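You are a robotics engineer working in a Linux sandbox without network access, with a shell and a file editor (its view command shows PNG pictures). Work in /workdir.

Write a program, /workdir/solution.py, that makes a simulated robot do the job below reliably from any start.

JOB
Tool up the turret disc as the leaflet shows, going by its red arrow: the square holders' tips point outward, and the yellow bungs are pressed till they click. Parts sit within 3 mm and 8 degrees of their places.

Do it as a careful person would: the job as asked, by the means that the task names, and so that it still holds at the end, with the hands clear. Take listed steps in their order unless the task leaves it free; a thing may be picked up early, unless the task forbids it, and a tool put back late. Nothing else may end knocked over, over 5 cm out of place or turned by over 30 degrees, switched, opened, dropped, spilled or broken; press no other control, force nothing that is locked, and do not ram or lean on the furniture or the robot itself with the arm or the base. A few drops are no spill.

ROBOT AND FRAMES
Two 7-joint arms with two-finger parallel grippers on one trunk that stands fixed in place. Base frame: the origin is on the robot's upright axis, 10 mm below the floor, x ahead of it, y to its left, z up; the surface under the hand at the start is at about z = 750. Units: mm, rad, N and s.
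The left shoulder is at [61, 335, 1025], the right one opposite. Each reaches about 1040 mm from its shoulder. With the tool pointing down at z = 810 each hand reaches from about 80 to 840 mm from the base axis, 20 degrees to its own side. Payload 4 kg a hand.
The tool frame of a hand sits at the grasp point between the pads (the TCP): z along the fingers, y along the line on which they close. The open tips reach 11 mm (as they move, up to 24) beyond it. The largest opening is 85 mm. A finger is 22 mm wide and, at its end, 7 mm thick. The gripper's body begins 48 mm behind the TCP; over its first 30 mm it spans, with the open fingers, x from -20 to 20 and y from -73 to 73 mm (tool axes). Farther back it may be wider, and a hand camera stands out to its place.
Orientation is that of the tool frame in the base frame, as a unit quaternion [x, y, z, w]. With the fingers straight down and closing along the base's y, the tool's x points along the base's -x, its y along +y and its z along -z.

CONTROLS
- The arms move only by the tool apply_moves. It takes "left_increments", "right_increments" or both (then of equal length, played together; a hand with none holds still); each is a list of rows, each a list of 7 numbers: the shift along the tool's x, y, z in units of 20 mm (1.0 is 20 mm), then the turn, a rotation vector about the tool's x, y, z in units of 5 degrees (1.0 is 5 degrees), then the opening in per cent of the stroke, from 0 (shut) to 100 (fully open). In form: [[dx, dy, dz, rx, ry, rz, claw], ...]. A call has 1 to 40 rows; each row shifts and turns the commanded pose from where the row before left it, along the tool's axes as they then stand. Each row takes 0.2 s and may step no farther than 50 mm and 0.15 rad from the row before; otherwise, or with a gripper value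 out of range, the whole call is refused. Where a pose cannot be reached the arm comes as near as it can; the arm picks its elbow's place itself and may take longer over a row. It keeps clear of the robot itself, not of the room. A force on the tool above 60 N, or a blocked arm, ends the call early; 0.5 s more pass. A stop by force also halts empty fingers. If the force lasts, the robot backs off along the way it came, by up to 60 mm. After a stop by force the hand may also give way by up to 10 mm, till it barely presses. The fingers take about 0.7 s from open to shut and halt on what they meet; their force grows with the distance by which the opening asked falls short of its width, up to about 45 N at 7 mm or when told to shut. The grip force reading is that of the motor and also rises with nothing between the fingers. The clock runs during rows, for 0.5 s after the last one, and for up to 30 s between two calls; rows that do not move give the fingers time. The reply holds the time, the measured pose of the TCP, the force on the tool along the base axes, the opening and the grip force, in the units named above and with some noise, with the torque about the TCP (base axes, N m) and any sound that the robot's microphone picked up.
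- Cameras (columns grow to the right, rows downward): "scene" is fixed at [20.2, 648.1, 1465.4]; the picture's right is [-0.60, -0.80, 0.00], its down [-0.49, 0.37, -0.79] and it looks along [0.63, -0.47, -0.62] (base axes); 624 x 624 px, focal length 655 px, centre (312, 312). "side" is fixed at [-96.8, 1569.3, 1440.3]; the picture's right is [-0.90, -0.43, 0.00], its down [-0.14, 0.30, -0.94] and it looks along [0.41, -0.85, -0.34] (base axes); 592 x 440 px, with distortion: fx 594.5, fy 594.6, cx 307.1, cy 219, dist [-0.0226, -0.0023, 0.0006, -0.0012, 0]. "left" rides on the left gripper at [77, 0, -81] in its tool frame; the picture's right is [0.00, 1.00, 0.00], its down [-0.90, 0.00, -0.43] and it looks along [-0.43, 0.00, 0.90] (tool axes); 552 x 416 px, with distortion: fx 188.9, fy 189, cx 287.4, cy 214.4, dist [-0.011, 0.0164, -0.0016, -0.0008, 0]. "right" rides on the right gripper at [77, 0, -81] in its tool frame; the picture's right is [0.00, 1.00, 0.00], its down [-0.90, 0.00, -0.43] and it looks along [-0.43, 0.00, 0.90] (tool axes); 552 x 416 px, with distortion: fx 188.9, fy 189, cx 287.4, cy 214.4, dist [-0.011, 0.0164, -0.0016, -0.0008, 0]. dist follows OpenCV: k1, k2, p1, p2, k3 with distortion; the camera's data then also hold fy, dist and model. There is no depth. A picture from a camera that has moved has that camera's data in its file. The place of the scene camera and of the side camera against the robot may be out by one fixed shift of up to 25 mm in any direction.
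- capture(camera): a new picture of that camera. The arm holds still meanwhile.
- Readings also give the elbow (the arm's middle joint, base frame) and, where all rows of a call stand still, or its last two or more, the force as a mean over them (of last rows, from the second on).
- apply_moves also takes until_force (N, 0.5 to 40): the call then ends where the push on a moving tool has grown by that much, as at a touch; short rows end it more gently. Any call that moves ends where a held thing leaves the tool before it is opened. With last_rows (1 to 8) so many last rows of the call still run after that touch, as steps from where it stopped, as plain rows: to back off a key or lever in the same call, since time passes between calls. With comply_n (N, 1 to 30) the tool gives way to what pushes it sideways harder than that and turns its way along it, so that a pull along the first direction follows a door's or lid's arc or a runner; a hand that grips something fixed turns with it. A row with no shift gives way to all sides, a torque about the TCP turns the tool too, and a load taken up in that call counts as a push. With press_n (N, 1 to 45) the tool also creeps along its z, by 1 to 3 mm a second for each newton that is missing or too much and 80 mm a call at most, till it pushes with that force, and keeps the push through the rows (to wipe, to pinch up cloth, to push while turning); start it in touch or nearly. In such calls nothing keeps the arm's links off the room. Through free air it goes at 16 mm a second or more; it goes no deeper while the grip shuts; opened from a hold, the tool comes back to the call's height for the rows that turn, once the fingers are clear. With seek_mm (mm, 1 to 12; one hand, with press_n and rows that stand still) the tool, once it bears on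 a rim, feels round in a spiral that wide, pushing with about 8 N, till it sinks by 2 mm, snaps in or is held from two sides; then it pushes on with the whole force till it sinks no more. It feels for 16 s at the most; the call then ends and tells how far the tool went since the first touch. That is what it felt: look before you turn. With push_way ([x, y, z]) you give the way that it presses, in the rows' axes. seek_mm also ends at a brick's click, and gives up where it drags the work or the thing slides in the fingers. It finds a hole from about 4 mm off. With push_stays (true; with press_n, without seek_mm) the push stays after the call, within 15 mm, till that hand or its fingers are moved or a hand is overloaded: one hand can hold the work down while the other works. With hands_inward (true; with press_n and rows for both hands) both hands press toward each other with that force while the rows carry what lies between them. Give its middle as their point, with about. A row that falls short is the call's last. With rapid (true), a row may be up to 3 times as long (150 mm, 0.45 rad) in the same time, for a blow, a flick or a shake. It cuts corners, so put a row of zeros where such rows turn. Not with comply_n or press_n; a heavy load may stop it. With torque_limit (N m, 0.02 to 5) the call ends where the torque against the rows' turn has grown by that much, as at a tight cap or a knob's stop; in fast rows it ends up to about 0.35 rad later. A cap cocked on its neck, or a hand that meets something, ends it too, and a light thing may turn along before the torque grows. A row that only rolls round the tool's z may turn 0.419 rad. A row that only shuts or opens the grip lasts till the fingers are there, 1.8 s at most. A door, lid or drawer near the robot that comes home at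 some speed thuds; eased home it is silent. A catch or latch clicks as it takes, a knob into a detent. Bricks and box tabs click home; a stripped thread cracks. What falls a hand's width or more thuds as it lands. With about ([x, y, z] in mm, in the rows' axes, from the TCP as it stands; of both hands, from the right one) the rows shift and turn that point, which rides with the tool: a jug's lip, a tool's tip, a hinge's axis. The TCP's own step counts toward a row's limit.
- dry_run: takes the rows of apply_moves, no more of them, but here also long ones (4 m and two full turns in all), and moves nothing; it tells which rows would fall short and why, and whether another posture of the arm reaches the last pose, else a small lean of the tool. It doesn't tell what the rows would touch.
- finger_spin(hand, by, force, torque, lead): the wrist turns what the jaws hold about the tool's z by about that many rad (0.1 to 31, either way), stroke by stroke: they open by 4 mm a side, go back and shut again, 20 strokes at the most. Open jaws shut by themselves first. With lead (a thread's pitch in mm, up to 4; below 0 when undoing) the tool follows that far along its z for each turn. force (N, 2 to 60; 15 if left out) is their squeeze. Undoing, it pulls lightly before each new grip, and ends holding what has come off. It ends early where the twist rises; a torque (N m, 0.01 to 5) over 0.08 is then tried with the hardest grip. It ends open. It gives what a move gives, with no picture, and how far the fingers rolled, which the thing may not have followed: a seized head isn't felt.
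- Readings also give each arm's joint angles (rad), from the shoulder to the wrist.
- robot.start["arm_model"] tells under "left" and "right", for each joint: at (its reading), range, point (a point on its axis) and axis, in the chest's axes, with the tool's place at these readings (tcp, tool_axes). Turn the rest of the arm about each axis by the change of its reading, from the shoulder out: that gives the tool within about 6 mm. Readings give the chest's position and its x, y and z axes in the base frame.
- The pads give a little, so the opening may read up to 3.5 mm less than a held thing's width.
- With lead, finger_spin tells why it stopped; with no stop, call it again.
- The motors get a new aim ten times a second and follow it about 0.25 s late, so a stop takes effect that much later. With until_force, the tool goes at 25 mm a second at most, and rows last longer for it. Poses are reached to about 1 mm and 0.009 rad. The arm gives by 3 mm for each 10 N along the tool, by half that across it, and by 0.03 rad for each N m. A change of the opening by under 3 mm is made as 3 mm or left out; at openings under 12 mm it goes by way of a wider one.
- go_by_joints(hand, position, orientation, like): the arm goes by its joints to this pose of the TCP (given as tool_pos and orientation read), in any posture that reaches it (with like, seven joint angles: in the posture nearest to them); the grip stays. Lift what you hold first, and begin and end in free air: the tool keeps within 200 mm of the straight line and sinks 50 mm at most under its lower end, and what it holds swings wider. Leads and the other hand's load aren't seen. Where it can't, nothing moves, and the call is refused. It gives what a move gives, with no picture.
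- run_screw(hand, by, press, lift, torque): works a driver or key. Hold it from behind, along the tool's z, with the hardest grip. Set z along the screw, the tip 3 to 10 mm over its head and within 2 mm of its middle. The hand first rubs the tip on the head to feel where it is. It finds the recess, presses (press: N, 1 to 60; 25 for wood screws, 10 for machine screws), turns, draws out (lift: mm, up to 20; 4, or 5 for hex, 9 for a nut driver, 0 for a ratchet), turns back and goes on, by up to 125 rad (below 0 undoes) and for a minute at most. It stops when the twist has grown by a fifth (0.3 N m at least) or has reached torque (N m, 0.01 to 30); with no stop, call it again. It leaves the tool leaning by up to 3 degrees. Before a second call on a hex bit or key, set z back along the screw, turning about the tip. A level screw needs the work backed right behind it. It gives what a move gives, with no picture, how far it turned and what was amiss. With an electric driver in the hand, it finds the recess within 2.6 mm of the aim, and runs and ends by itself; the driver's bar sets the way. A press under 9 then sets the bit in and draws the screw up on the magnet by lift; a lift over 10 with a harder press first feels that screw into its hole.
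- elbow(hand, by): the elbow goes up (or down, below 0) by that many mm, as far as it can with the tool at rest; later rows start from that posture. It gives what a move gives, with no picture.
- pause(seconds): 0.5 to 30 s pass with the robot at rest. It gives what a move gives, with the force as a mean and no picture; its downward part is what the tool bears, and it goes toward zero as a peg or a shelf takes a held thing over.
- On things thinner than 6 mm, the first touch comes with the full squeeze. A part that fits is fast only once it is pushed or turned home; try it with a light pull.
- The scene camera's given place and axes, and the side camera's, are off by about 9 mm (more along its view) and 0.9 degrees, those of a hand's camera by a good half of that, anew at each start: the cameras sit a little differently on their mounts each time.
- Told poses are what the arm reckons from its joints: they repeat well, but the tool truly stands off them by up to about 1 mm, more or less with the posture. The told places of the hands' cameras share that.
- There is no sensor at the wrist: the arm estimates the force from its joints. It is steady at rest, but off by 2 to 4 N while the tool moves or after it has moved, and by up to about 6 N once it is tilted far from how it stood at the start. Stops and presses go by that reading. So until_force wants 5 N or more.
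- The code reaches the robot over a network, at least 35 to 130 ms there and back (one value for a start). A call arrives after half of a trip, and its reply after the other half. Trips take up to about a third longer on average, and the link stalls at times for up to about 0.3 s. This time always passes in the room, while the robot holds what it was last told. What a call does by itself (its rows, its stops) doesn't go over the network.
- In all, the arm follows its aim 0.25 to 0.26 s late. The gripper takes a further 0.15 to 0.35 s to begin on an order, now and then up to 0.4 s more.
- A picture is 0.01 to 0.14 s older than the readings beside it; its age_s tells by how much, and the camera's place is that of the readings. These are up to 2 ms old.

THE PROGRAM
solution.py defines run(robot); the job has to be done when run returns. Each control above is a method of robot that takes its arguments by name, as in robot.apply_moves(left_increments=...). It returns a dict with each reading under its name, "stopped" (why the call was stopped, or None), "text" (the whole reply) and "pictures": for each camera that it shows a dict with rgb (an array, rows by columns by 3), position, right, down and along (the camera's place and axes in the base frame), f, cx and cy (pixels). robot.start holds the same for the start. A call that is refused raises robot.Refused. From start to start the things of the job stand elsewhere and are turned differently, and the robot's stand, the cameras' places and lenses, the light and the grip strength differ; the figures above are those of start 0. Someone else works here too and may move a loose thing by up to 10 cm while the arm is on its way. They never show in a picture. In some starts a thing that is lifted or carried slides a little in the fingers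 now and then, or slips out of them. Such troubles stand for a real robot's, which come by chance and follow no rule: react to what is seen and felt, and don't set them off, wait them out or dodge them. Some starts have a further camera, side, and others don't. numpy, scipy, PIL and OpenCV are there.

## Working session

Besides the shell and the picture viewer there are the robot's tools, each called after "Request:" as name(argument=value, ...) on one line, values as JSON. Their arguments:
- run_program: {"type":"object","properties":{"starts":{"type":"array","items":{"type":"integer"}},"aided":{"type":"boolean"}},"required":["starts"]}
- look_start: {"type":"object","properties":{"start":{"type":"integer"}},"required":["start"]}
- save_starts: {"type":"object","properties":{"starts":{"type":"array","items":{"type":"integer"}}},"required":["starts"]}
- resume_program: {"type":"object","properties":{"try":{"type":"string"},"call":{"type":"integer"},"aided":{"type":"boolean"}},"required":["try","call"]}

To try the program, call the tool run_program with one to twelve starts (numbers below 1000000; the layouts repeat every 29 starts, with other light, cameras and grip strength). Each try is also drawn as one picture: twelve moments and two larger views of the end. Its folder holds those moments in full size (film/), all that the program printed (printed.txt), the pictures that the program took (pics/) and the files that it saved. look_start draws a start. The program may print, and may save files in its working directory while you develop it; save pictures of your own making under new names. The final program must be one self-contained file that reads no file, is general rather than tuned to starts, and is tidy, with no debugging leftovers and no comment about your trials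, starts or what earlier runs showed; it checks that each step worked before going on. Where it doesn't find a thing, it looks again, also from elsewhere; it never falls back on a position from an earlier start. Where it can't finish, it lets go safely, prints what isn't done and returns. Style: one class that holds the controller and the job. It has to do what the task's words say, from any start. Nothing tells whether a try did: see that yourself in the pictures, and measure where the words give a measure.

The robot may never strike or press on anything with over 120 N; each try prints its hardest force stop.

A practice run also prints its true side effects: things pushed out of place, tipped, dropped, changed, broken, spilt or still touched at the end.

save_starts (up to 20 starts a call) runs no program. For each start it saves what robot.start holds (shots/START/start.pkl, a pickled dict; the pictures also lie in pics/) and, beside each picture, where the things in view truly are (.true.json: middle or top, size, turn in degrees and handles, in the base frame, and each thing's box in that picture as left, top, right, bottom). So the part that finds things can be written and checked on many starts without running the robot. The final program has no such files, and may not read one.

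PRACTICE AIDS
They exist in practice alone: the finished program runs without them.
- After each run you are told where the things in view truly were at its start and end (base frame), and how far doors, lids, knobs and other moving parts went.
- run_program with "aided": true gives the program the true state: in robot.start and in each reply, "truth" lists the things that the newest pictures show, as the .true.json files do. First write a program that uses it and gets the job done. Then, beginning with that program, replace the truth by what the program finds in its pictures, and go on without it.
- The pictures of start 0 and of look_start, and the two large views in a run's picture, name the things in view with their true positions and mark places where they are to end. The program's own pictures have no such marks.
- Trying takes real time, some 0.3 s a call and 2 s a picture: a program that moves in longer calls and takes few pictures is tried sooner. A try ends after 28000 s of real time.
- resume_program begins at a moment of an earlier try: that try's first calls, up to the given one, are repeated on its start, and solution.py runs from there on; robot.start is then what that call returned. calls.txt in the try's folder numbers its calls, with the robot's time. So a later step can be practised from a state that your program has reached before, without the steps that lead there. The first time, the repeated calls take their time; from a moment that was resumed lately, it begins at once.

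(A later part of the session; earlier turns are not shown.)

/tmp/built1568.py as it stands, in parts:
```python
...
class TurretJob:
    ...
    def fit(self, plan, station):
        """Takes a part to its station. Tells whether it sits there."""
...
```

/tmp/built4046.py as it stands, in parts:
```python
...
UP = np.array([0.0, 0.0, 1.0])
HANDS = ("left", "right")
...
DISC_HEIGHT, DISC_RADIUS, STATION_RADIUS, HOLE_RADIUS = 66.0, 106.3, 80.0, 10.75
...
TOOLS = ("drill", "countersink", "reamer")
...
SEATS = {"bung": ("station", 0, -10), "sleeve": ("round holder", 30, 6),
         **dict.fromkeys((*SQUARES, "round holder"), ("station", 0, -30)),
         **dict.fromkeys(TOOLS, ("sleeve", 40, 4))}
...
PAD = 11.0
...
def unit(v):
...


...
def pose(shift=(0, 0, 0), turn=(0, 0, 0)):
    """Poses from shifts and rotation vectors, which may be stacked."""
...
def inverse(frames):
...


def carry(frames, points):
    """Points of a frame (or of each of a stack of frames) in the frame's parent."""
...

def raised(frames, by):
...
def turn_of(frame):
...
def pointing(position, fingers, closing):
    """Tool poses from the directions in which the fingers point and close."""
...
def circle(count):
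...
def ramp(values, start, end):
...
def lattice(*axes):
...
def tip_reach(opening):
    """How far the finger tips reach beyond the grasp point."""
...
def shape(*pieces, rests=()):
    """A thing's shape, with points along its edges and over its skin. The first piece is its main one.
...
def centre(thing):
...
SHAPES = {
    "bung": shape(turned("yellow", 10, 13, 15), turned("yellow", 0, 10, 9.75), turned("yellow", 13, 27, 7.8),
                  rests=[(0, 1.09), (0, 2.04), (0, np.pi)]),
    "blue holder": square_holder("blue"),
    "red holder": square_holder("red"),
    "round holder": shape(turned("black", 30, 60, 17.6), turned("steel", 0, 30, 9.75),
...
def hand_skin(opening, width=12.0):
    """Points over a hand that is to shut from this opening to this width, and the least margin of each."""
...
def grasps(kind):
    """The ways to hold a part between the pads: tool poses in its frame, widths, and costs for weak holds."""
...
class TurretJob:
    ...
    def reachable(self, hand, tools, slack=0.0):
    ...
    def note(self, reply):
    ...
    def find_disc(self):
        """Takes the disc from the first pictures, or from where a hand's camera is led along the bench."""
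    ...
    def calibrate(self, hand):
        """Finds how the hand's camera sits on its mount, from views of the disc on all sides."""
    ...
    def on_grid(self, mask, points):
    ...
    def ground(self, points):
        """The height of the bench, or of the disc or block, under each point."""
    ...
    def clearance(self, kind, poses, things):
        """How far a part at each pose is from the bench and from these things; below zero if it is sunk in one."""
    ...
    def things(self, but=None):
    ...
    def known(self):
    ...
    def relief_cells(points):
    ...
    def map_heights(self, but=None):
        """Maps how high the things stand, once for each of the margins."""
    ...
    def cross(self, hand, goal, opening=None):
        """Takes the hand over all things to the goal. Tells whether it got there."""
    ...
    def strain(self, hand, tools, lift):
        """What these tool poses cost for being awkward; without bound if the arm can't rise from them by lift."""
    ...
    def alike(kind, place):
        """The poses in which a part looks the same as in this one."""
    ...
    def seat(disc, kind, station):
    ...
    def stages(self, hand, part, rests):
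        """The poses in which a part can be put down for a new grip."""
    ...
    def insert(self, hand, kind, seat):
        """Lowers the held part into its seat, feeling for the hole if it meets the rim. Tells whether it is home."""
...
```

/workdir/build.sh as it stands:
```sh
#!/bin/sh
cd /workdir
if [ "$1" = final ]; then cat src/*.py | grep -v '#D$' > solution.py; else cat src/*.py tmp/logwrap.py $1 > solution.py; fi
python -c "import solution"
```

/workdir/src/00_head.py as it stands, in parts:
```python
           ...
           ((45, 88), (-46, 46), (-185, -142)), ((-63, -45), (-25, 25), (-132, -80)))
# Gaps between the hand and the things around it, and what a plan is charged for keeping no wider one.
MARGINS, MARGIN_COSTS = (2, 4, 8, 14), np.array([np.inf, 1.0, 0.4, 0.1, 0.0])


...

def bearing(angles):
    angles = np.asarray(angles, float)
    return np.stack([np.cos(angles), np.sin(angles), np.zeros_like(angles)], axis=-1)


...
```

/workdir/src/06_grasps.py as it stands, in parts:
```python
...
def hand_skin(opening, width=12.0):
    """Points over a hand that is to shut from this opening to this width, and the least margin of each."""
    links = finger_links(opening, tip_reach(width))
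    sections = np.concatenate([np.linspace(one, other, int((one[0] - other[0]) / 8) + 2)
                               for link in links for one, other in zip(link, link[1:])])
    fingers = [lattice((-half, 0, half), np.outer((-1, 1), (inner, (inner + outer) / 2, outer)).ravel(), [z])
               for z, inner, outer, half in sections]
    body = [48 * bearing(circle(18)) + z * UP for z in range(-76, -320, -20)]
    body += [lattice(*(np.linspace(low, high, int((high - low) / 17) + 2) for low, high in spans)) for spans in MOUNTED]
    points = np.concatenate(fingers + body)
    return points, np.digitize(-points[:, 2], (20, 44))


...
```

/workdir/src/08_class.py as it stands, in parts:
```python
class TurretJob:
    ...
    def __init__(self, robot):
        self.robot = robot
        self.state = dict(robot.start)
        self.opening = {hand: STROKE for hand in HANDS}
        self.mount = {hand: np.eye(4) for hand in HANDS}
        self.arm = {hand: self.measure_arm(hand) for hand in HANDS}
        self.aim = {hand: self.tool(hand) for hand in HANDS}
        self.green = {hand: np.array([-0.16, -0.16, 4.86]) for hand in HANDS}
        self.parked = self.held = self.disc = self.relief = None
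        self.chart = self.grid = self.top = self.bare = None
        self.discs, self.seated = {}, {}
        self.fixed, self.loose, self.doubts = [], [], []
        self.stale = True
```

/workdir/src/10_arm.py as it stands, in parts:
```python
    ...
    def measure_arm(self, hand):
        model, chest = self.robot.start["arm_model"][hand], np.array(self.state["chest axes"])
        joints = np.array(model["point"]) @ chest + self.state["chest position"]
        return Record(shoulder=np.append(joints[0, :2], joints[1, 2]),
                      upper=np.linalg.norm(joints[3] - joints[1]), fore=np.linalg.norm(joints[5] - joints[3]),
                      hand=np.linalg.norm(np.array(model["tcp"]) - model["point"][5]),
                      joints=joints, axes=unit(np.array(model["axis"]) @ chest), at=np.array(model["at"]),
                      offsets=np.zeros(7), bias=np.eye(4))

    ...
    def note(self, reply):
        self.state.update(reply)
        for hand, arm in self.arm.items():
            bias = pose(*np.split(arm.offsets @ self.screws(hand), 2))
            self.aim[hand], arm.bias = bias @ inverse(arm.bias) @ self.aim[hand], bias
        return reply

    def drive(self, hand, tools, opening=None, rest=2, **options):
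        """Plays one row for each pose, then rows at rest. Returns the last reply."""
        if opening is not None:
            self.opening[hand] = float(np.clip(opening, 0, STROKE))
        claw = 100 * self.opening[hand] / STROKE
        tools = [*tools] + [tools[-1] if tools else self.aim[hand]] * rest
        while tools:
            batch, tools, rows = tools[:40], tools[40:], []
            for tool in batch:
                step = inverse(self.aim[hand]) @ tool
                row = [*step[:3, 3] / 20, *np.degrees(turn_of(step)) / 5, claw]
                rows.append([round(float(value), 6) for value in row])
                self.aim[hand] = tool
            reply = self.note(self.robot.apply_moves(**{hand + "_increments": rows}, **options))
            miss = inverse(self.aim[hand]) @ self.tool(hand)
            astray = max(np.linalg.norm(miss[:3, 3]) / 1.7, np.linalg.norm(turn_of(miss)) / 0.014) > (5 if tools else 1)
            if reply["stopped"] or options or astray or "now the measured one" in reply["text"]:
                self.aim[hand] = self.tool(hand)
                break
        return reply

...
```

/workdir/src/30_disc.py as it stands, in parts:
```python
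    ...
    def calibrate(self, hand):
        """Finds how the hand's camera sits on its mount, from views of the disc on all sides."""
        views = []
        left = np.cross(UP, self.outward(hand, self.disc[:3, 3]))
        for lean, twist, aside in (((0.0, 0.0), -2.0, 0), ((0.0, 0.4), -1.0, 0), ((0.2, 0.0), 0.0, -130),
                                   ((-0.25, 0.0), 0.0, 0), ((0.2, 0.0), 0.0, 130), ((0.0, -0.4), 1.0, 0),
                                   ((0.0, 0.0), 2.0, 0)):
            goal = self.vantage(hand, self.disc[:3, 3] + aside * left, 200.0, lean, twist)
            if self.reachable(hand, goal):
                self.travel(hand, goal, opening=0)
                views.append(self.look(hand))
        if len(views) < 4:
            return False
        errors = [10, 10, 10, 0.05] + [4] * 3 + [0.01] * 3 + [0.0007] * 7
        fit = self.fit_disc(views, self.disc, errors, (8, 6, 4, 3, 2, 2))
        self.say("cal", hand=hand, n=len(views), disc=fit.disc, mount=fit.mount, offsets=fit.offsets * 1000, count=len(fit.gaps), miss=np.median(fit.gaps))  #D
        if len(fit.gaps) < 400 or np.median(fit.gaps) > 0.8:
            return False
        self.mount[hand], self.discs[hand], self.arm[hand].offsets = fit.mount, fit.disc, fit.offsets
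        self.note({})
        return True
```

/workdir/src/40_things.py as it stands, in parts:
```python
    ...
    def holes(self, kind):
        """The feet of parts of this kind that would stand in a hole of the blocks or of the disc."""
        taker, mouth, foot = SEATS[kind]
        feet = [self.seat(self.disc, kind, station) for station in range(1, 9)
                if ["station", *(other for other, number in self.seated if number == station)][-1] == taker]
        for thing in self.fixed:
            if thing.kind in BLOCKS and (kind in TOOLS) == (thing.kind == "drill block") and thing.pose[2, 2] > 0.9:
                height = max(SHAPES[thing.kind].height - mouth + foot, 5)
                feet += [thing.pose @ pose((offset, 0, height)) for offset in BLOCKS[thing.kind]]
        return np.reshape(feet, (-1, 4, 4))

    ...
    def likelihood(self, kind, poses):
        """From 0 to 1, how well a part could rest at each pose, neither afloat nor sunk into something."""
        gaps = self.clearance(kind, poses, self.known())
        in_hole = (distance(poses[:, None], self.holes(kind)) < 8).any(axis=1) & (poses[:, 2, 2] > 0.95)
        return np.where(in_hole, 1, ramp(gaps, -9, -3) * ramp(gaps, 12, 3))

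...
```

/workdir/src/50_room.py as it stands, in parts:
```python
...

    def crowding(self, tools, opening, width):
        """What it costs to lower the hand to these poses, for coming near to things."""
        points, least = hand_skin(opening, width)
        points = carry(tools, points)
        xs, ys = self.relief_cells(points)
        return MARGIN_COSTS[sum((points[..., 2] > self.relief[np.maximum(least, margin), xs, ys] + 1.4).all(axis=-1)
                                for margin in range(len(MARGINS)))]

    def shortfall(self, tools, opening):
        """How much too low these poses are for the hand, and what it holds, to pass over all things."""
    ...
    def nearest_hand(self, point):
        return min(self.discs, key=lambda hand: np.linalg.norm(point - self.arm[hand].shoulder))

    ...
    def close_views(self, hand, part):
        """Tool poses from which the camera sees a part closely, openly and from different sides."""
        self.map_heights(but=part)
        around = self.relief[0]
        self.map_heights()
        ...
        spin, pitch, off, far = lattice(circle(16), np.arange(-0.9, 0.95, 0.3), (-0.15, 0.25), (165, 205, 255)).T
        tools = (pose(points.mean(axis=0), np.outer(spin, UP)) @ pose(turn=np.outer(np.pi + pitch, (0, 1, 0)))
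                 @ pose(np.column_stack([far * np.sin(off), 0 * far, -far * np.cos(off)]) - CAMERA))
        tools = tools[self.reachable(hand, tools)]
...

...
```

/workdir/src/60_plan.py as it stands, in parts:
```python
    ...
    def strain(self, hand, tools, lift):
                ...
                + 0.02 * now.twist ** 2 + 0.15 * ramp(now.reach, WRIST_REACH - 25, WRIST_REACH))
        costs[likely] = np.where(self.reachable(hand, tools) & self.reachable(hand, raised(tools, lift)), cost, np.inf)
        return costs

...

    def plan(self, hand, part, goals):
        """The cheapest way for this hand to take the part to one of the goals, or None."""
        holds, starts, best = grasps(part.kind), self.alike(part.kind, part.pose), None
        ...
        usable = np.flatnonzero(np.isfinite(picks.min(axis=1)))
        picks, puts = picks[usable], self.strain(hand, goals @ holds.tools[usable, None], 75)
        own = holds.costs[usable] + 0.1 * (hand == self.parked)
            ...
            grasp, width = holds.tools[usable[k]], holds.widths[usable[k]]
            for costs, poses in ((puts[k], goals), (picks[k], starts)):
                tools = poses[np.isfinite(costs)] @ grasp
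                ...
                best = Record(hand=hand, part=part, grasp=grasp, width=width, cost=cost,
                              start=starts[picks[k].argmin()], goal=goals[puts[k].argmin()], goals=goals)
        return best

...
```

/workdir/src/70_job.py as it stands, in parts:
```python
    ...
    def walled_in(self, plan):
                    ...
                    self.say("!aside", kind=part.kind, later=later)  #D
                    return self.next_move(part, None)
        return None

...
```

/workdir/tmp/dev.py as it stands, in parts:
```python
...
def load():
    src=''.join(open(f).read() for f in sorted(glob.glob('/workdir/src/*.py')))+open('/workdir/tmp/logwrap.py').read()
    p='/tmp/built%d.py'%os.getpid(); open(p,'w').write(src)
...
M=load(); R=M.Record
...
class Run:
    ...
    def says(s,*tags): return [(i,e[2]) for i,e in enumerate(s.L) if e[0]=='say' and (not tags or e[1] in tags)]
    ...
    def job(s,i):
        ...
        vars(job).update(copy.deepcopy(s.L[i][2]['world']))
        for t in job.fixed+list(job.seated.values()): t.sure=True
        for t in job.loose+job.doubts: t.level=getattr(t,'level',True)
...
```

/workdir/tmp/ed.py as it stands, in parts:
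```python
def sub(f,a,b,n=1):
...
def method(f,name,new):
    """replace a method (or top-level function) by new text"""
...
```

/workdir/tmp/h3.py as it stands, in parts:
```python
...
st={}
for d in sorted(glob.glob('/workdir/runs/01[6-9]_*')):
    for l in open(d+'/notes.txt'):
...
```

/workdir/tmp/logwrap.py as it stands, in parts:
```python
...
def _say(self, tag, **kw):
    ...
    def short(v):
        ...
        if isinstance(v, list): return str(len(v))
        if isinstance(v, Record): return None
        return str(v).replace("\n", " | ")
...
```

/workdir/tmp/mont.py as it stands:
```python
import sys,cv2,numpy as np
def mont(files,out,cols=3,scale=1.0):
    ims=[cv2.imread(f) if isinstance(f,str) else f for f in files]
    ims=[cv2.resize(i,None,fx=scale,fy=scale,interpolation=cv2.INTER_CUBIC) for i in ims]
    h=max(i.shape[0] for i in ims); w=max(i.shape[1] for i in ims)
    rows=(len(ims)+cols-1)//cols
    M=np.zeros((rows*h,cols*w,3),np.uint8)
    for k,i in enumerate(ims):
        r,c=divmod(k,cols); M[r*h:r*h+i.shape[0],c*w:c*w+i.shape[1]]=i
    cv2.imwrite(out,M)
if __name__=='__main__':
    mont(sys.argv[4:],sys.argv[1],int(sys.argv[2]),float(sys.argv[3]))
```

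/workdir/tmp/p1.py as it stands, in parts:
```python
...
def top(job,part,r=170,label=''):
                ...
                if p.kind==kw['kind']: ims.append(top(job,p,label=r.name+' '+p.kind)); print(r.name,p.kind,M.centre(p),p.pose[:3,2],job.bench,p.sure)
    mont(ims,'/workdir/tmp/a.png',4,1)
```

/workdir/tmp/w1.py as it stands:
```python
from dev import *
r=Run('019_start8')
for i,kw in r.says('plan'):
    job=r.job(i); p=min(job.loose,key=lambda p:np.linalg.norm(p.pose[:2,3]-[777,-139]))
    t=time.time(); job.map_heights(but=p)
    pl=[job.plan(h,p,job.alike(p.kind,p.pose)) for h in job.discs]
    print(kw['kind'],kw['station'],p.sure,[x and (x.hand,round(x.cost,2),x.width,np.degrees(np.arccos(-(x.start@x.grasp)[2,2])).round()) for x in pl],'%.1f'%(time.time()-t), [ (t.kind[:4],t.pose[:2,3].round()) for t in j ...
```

```bash
cd /workdir && cp -r src tmp/src_ctx4 && cat > /tmp/e.py <<'EOF'
import sys; sys.path.insert(0,'/workdir/tmp')
from ed import *
sub('00','''# Gaps between the hand and the things around it, and what a plan is charged for keeping no wider one.
MARGINS, MARGIN_COSTS = (2, 4, 8, 14), np.array([np.inf, 1.0, 0.4, 0.1, 0.0])
''','''# Gaps between the hand and the things around it. Each level names the gaps of the pads, the links and the body.
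MARGINS = (0, 2, 4, 8, 14)
MARGIN_LEVELS = np.array([(0, 1, 2), (1, 2, 3), (2, 2, 3), (3, 3, 3), (4, 4, 4)])
MARGIN_COSTS = np.array([np.inf, 3.0, 1.0, 0.4, 0.1, 0.0])
''')
sub('00','''def bearing(angles):''','''def facing(spins, pitches):
    """Tool attitudes with level jaws: turned about the vertical, and leaning about the line on which they close."""
    return pose(turn=np.outer(spins, UP)) @ pose(turn=np.outer(np.pi + pitches, (0, 1, 0)))


def bearing(angles):''')
sub('06','and the least margin of each.','and the zone of the hand for each.')
method('50','crowding','''
    def crowding(self, tools, opening, width):
        """What it costs to lower the hand to these poses, for coming near to things."""
        points, zones = hand_skin(opening, width)
        points = carry(tools, points)
        xs, ys = self.relief_cells(points)
        return MARGIN_COSTS[sum((points[..., 2] > self.relief[level[zones], xs, ys] + 1.4).all(axis=-1)
                                for level in MARGIN_LEVELS)]
''')
sub('50','''        tools = (pose(points.mean(axis=0), np.outer(spin, UP)) @ pose(turn=np.outer(np.pi + pitch, (0, 1, 0)))
''','''        tools = (pose(points.mean(axis=0)) @ facing(spin, pitch)
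''')
sub('60','''    def plan(self, hand, part, goals):
        """The cheapest way for this hand to take the part to one of the goals, or None."""''','''    def plan(self, hand, part, goals, fees=0.0):
        """The cheapest way for this hand to take the part to one of the goals, each with its fee, or None."""''')
sub('60','self.strain(hand, goals @ holds.tools[usable, None], 75)','self.strain(hand, goals @ holds.tools[usable, None], 75) + fees')
sub('60',', goal=goals[puts[k].argmin()], goals=goals)',', goal=goals[puts[k].argmin()])')
method('60','next_move','''
    def onward(self, goals):
        """What it will cost to take a part from each of these poses with the hand leaning so as to right it."""
        back = unit(goals[:, :3, 2] * (1, 1, 0))
        tools = np.array([pointing(goals[:, :3, 3] + 45 * back + 25 * UP, -unit(back + UP), side * np.cross(UP, back))
                          for side in (1, -1)])
        costs = np.min([self.strain(hand, tools, 50) for hand in self.discs], axis=0) + self.crowding(tools, 45, 20)
        return np.where(goals[:, 2, 2] > 0.99, 0, costs.min(axis=0).clip(1, 5) - 1)

    def next_move(self, part, station):
        """The plan that takes a part to its station or, failing that, puts it down nearer to upright."""
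        self.map_heights(but=part)
        rests = SHAPES[part.kind].rests
        gains = np.arccos(part.pose[2, 2].clip(-1, 1)) - np.arccos(rests[:, 2, 2])
        lying = np.abs(rests[:, 2, 2]) < 0.99
        options = [None, (rests[:, 2, 2] > 0.99) & (part.kind not in TOOLS), lying & (gains > 0.3), lying]
        plans = []
        for detour, option in zip((0, 1.5, 5, 9), options):
            if any(plan.cost < detour + 0.5 for plan in plans) or not (option.any() if detour else station):
                continue
            for hand, disc in self.discs.items():
                goals = (self.stages(hand, part, rests[option]) if detour
                         else self.alike(part.kind, self.seat(disc, part.kind, station)))
                plan = self.plan(hand, part, goals, detour + self.onward(goals)) if len(goals) else None
                if plan:
                    plan.station = None if detour else station
                    plans.append(plan)
        return min(plans, key=lambda plan: plan.cost, default=None)

    def ways_out(self, part):
        """The level directions in which a part can slide into the open, each with its length and its gain in room."""
        ways, lengths = bearing(circle(48)), np.arange(0, 65, 8)
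        shifts = ways[:, None] * lengths[:, None]
        moved, middles = pose(shifts) @ part.pose, centre(part) + shifts
        gaps = self.clearance(part.kind, moved.reshape(-1, 4, 4), self.things(part)).reshape(shifts.shape[:2])
        room = 2 * ndimage.distance_transform_edt(self.relief[0] < centre(part)[2])
        reach = np.min([np.linalg.norm((middles - self.arm[hand].shoulder)[..., :2], axis=2) for hand in self.discs], 0)
        merit = (np.minimum(room[self.relief_cells(carry(moved, SHAPES[part.kind].corners))], 60).mean(axis=2)
                 - 0.5 * np.maximum(reach - 680, 0) + 0.4 * self.ground(middles) - 0.08 * lengths)
        barred = (gaps < min(gaps[0, 0], 0) - 2) | ~self.on_grid(ndimage.binary_erosion(self.top, None, 8), middles + 2 * shifts)
        merit = np.where(np.cumsum(barred[:, 1:], axis=1)[:, 1:], -np.inf, merit[:, 2:] - merit[0, 0])
        return [row for row in zip(ways, lengths[2:][merit.argmax(axis=1)], merit.max(axis=1)) if np.isfinite(row[2])]

    def plan_shove(self, part):
        """The best level stroke of the shut fingers that pushes a part into the open, or None."""
        self.map_heights(but=part)
        ways, around = self.ways_out(part), self.relief
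        self.map_heights()
        attitudes = facing(*lattice(circle(24), np.arange(-0.9, 0.95, 0.3)).T) @ pose(-tip_reach(0) * UP)
        attitudes = raised(attitudes, PAD * np.abs(attitudes[:, 2, 0]))
        points, best = carry(part.pose, SHAPES[part.kind].skin) - centre(part), None
        low, high = points[:, 2].min(), points[:, 2].max()
        for (way, length, gain), share, lift, hand in product(sorted(ways, key=lambda row: -row[2]), (0, 0.4, -0.4, 0.9, -0.9),
                                                              (low + 3, min(low + 15, high - 6)), self.discs):
            side, own = np.cross(UP, way), 1.5 * abs(share) - gain / 8 + (lift - low) / 50
            if best and own > best.cost:
                continue
            aside = share * max(np.ptp(points @ side) / 2, 8)
            behind = np.max(-points[np.abs(points @ side - aside) < 14] @ way, initial=0) + 17
            tools = pose(centre(part) - behind * way + aside * side + lift * UP) @ attitudes
            costs = own + self.strain(hand, tools, 50) + self.strain(hand, pose((length + 8) * way) @ tools, 50)
            for along in np.linspace(0, length + 8, 6):
                alive = costs < (best.cost if best else np.inf)
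                costs[alive] += self.crowding(pose(along * way) @ tools[alive], 0, 0, around if along else None) / 3
            if costs.min() < (best.cost if best else np.inf):
                best = Record(hand=hand, tool=tools[costs.argmin()], way=way, length=length, cost=costs.min())
        return best
''')
sub('50','def crowding(self, tools, opening, width):','def crowding(self, tools, opening, width, relief=None):')
sub('50','''        points = carry(tools, points)
        xs, ys = self.relief_cells(points)
        return MARGIN_COSTS[sum((points[..., 2] > self.relief[level''','''        points, relief = carry(tools, points), self.relief if relief is None else relief
        xs, ys = self.relief_cells(points)
        return MARGIN_COSTS[sum((points[..., 2] > relief[level''')
EOF
python /tmp/e.py && ./build.sh && cat > tmp/p2.py <<'EOF'
from p1 import *
def show(job,p,s,label):
    im=top(job,p,label=label)
    if s:
        c=M.centre(p); f=lambda q:(int(170-(q[1]-c[1])),int(170-(q[0]-c[0])))
        cv2.arrowedLine(im,f(M.carry(s.tool,M.tip_reach(0)*M.UP)[0]),f(M.carry(s.tool,M.tip_reach(0)*M.UP)[0]+(s.length+8)*s.way),(255,255,255),1)
        for q in M.carry(s.tool,M.hand_skin(0,0)[0][M.hand_skin(0,0)[0][:,2]>-30]): cv2.circle(im,f(q),0,(0,255,255))
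    return im
if __name__=='__main__':
  ims=[]
  for d in sorted(glob.glob('/workdir/runs/'+sys.argv[1])):
    r=Run(d)
    for i,kw in r.says('!noplan'):
        job=r.job(i)
        for p in job.loose:
            if p.kind==kw['kind']:
                t=time.time(); m=job.next_move(p,7); t1=time.time(); s=job.plan_shove(p)
                print(r.name,p.kind,m and (m.cost,m.station),s and (s.cost,s.length,s.hand),'%.1f %.1f'%(t1-t,time.time()-t1))
                ims.append(show(job,p,s,r.name))
  mont(ims,'/workdir/tmp/a.png',4,1)
EOF
python tmp/p2.py '019_*'; python tmp/w1.py | cut -c1-100 | head -6
```

```text
019_start15 sleeve (np.float64(7.146922643092878), None) (np.float64(-1.1267546946615694), np.int64(64), 'right') 5.1 0.8
019_start18 round holder None (np.float64(-0.9650838334538191), np.int64(64), 'left') 36.3 1.3
019_start21 bung None (np.float64(2.1968030413353885), np.int64(16), 'right') 3.7 2.2
019_start8 sleeve None (np.float64(4.789776619242469), np.int64(16), 'right') 20.8 2.4
bung 3 True [None, None] 1.8 [('leaf', array([ 846., -162.])), ('long', array([812.,  17.]))]
bung 6 True [None, None] 1.5 [('leaf', array([ 846., -162.])), ('long', array([812.,  17.]))]
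bung 8 True [None, None] 1.5 [('leaf', array([ 846., -162.])), ('long', array([812.,  17.]))]
blue holder 5 True [None, None] 1.6 [('leaf', array([ 846., -162.])), ('long', array([812.,  17.]))]
red holder 1 True [None, None] 1.5 [('leaf', array([ 846., -162.])), ('long', array([812.,  17.]))]
round holder 2 True [None, None] 1.5 [('leaf', array([ 846., -162.])), ('long', array([812.,  17.]))
```

View /workdir/tmp/a.png

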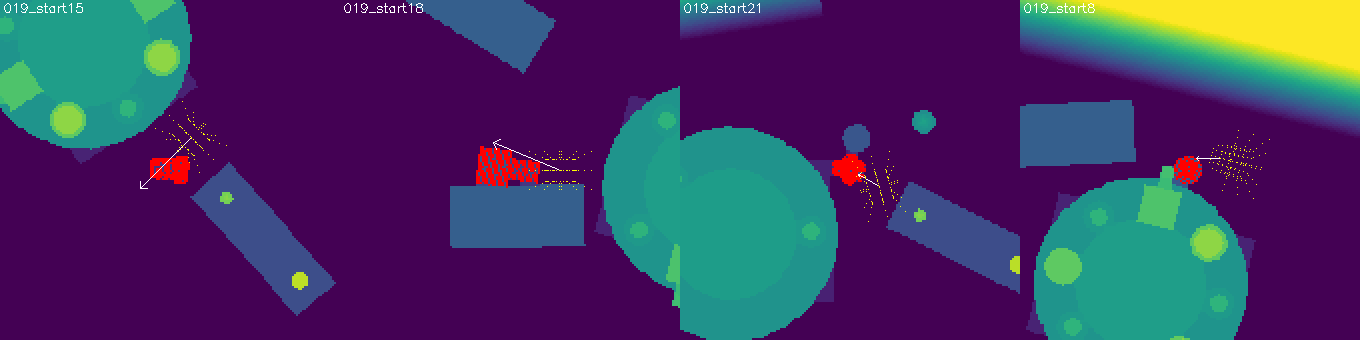

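```bash
cd /workdir && cat > tmp/w2.py <<'EOF'
from dev import *
r=Run('019_start8'); i,kw=r.says('plan')[0]; job=r.job(i); p=min(job.loose,key=lambda p:np.linalg.norm(p.pose[:2,3]-[777,-139]))
job.map_heights(but=p); print(M.carry(M.inverse(job.disc),p.pose[:3,3]),job.arm['right'].shoulder,job.arm['right'].hand,job.arm['right'].upper,job.arm['right'].fore,[d[:3,3] for d in job.discs.values()])
H=M.grasps('sleeve'); T=(job.alike('sleeve',p.pose)@H.tools[:,None]); S=job.strain('right',T,50); ks,js=np.nonzero(np.isfinite(S)); out=[]
for k,j in zip(ks,js):
    pts,z=M.hand_skin(H.opening,H.widths[k]); P=M.carry(T[k,j],pts); xs,ys=job.relief_cells(P)
    hit=P[:,2]<=job.relief[M.MARGIN_LEVELS[0][z],xs,ys]+1.4
    out.append((hit.sum(),k,j,pts[hit][:4],(P[hit][:4]-[0,0,job.bench])))
print(len(out))
for n,k,j,a,b in sorted(out,key=lambda o:o[0])[:5]: print(n,S[k,j].round(2),T[k,j][:3,2],T[k,j][:3,1],(T[k,j][:3,3]-p.pose[:3,3]),a.round().tolist(),b.round().tolist())
print(r.L[0][2]['arm_model']['right']['range'])
EOF
python tmp/w2.py
```

```text
[[-122.92   19.3   -65.95]] [  60.1 -330.  1024.9] 309.50046849722213 420.7816179445104 314.4950556050127 [array([661.97, -91.77, 799.18]), array([660.29, -88.7 , 800.3 ])]
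15850
1 0.13 [ 0.22 -0.13 -0.97] [-0.5  -0.87  0.  ] [ 3.25 -1.86 50.17] [[-16.0, 20.0, -19.0]] [[753.0, -148.0, 64.0]]
1 0.1 [ 0.25 -0.07 -0.97] [-0.25 -0.97  0.  ] [ 3.62 -0.95 50.17] [[-16.0, -20.0, -19.0]] [[766.0, -116.0, 64.0]]
1 0.13 [ 0.22 -0.13 -0.97] [-0.5  -0.87  0.  ] [ 3.25 -1.86 51.17] [[-16.0, 20.0, -19.0]] [[753.0, -148.0, 65.0]]
1 0.1 [ 0.25 -0.07 -0.97] [-0.25 -0.97  0.  ] [ 3.62 -0.95 51.17] [[-16.0, -20.0, -19.0]] [[766.0, -116.0, 65.0]]
1 0.13 [ 0.22 -0.13 -0.97] [-0.5  -0.87  0.  ] [ 3.25 -1.86 52.17] [[-16.0, 20.0, -19.0]] [[753.0, -148.0, 66.0]]
[[-3.05433, 3.05433], [-2.19911, 2.19911], [-3.05433, 3.05433], [0.03491, 2.53073], [-3.05433, 3.05433], [-2.04204, 2.04204], [-3.05433, 3.05433]]
```

```bash
cd /workdir && cat > /tmp/e.py <<'EOF'
import sys; sys.path.insert(0,'/workdir/tmp')
from ed import *
sub('60','self.reachable(hand, tools) & self.reachable(hand, raised(tools, lift)), cost, np.inf)','able, cost, np.inf)')
sub('60','''        costs[likely] = np.where(''','''        able = self.reachable(hand, tools) & self.reachable(hand, raised(tools, lift), 0.04)
        costs[likely] = np.where(''')
sub('60','((puts[k], goals), (picks[k], starts))','((picks[k], starts), (puts[k], goals))')
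sub('60','if np.isfinite(row[2])]','if row[2] > 0]')
# one common frame
sub('08','''        self.discs, self.seated = {}, {}
        self.fixed, self.loose, self.doubts = [], [], []''','''        self.hands, self.fixed, self.loose, self.doubts = [], [], [], []
        self.seated = {}''')
sub('10','offsets=np.zeros(7), bias=np.eye(4))','offsets=np.zeros(7), anchor=np.eye(4), bias=np.eye(4))')
sub('10','bias = pose(*np.split','bias = arm.anchor @ pose(*np.split')
sub('30','''        """Finds how the hand's camera sits on its mount, from views of the disc on all sides."""''','''        """Finds how the hand's camera sits on its mount, from views of the disc. Returns the disc's pose or None."""''')
sub('30','return False','return None',0)
sub('30','''        self.mount[hand], self.discs[hand], self.arm[hand].offsets = fit.mount, fit.disc, fit.offsets
        self.note({})
        return True
''','''        self.mount[hand], self.disc, self.arm[hand].offsets = fit.mount, fit.disc, fit.offsets
        self.note({})
        return fit.disc

    def get_bearings(self):
        """Finds the disc, calibrates the hands on it and makes them agree on where it is."""
        first, discs = self.find_disc(), {}
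        for hand in 2 * (first, HANDS[first == "left"]):
            if discs.get(hand) is None and np.linalg.norm((self.disc[:3, 3] - self.arm[hand].shoulder)[:2]) < 880:
                discs[hand] = self.calibrate(hand)
        self.hands = [hand for hand, disc in discs.items() if disc is not None]
        if not self.hands:
            raise RuntimeError("the turret disc could not be measured")
        apart = inverse(self.disc) @ discs[self.hands[0]] @ inverse(self.disc) @ discs[self.hands[-1]]
        self.disc = self.disc @ pose(apart[:3, 3] / 2, turn_of(apart) / 2)
        for hand in self.hands:
            self.arm[hand].anchor = self.disc @ inverse(discs[hand])
        self.note({})
''')
sub('50','min(self.discs, key','min(self.hands, key')
sub('60','for hand, disc in self.discs.items():','for hand in self.hands:')
sub('60','self.seat(disc, part.kind, station)','self.seat(part.kind, station)')
sub('60','self.discs','self.hands',0)
method('60','seat','''
    def seat(self, kind, station):
        foot = SEATS[kind][2] if kind in SEATS else 0
        return self.disc @ pose(turn=(station - 1) * np.pi / 4 * UP) @ pose((STATION_RADIUS, 0, foot))
''')
sub('40','self.seat(self.disc, kind','self.seat(kind')
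sub('40','''        return np.where(in_hole, 1, ramp(gaps, -9, -3) * ramp(gaps, 12, 3))''','''        twins = np.reshape([centre(thing) for thing in self.known() if thing.kind == kind], (-1, 3))
        taken = np.linalg.norm(carry(poses, SHAPES[kind].height / 2 * UP[None]) - twins, axis=2) < 14
        return np.where(in_hole, 1, ramp(gaps, -9, -3) * ramp(gaps, 12, 3)) * ~taken.any(axis=1)''')
sub('70','self.discs[hand], ','')
sub('70','for hand in self.discs]','for hand in self.hands]')
s=open('/workdir/tmp/logwrap.py').read().replace('"discs"','"hands"'); open('/workdir/tmp/logwrap.py','w').write(s)
s=open('/workdir/tmp/dev.py').read().replace('''        for t in job.fixed+list''','''        if hasattr(job,'discs'): job.hands=list(job.discs)
        for a in job.arm.values(): a.anchor=getattr(a,'anchor',np.eye(4))
        for t in job.fixed+list'''); open('/workdir/tmp/dev.py','w').write(s)
EOF
python /tmp/e.py && ./build.sh && python tmp/p2.py '019_*'; sed -i 's/job.discs/job.hands/' tmp/w1.py; python tmp/w1.py | cut -c1-100 | head -6; python - <<'EOF'
import sys; sys.path.insert(0,'/workdir/tmp')
from dev import *
seen=set()
for d in sorted(glob.glob('/workdir/runs/01[6-9]_*')):
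    r=Run(d)
    for e in r.L:
        if e[0]=='apply_moves' and ('seek_mm' in e[1]) and isinstance(e[2],dict):
            t=re.sub(r'[-\d.]+','#',e[2]['text'].split('\n')[0]+' || '+str(e[2]['stopped']))
            if t not in seen: seen.add(t); print(t[:700]); print([l[:200] for l in e[2]['text'].split('\n') if not re.match(r'(left|right|t:|chest)',l)])
EOF
```

```text
019_start15 sleeve (np.float64(7.146922643092878), None) (np.float64(-1.1267546946615694), np.int64(64), 'right') 1.2 0.7
019_start18 round holder None (np.float64(-0.9650838334538191), np.int64(64), 'left') 3.9 1.2
019_start21 bung None (np.float64(4.885400834811251), np.int64(16), 'right') 0.5 1.5
019_start8 sleeve None None 5.1 1.4
bung 3 True [('right', np.float64(7.61), np.float64(26.6), np.float64(8.0)), None] 1.6 [('leaf', arr
bung 6 True [('right', np.float64(7.61), np.float64(26.6), np.float64(8.0)), None] 1.4 [('leaf', arr
bung 8 True [('right', np.float64(7.61), np.float64(26.6), np.float64(8.0)), None] 1.4 [('leaf', arr
blue holder 5 True [('right', np.float64(7.61), np.float64(26.6), np.float64(8.0)), None] 1.4 [('lea
red holder 1 True [None, None] 1.5 [('leaf', array([ 846., -162.])), ('long', array([812.,  17.]))]
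round holder 2 True [None, None] 1.6 [('leaf', array([ 846., -162.])), ('long', array([812.,  17.]))
t: # || stopped in row # (right hand): it sank and bears again, or is held from two sides; the commanded pose is now the measured one
['the right tool went since the first touch: [0.9, 0.0, -26.1]', 'stopped in row 8 (right hand): it sank and bears again, or is held from two sides; the commanded pose is now the measured one']
t: # || None
['the left tool went since the first touch: [2.7, 2.1, -0.6]']
t: # || stopped in row # (left hand): it sank and bears again, or is held from two sides; the commanded pose is now the measured one
['the left tool went since the first touch: [-3.0, 2.0, -36.0]', 'stopped in row 8 (left hand): it sank and bears again, or is held from two sides; the commanded pose is now the measured one']
t: # || stopped in row # (left hand): the held thing left the tool; the commanded pose is now the measured one
['the left tool went since the first touch: [-4.4, 5.1, -5.5]', 'stopped in row 8 (left hand): the held thing left the tool; the commanded pose is now the measured one']
```

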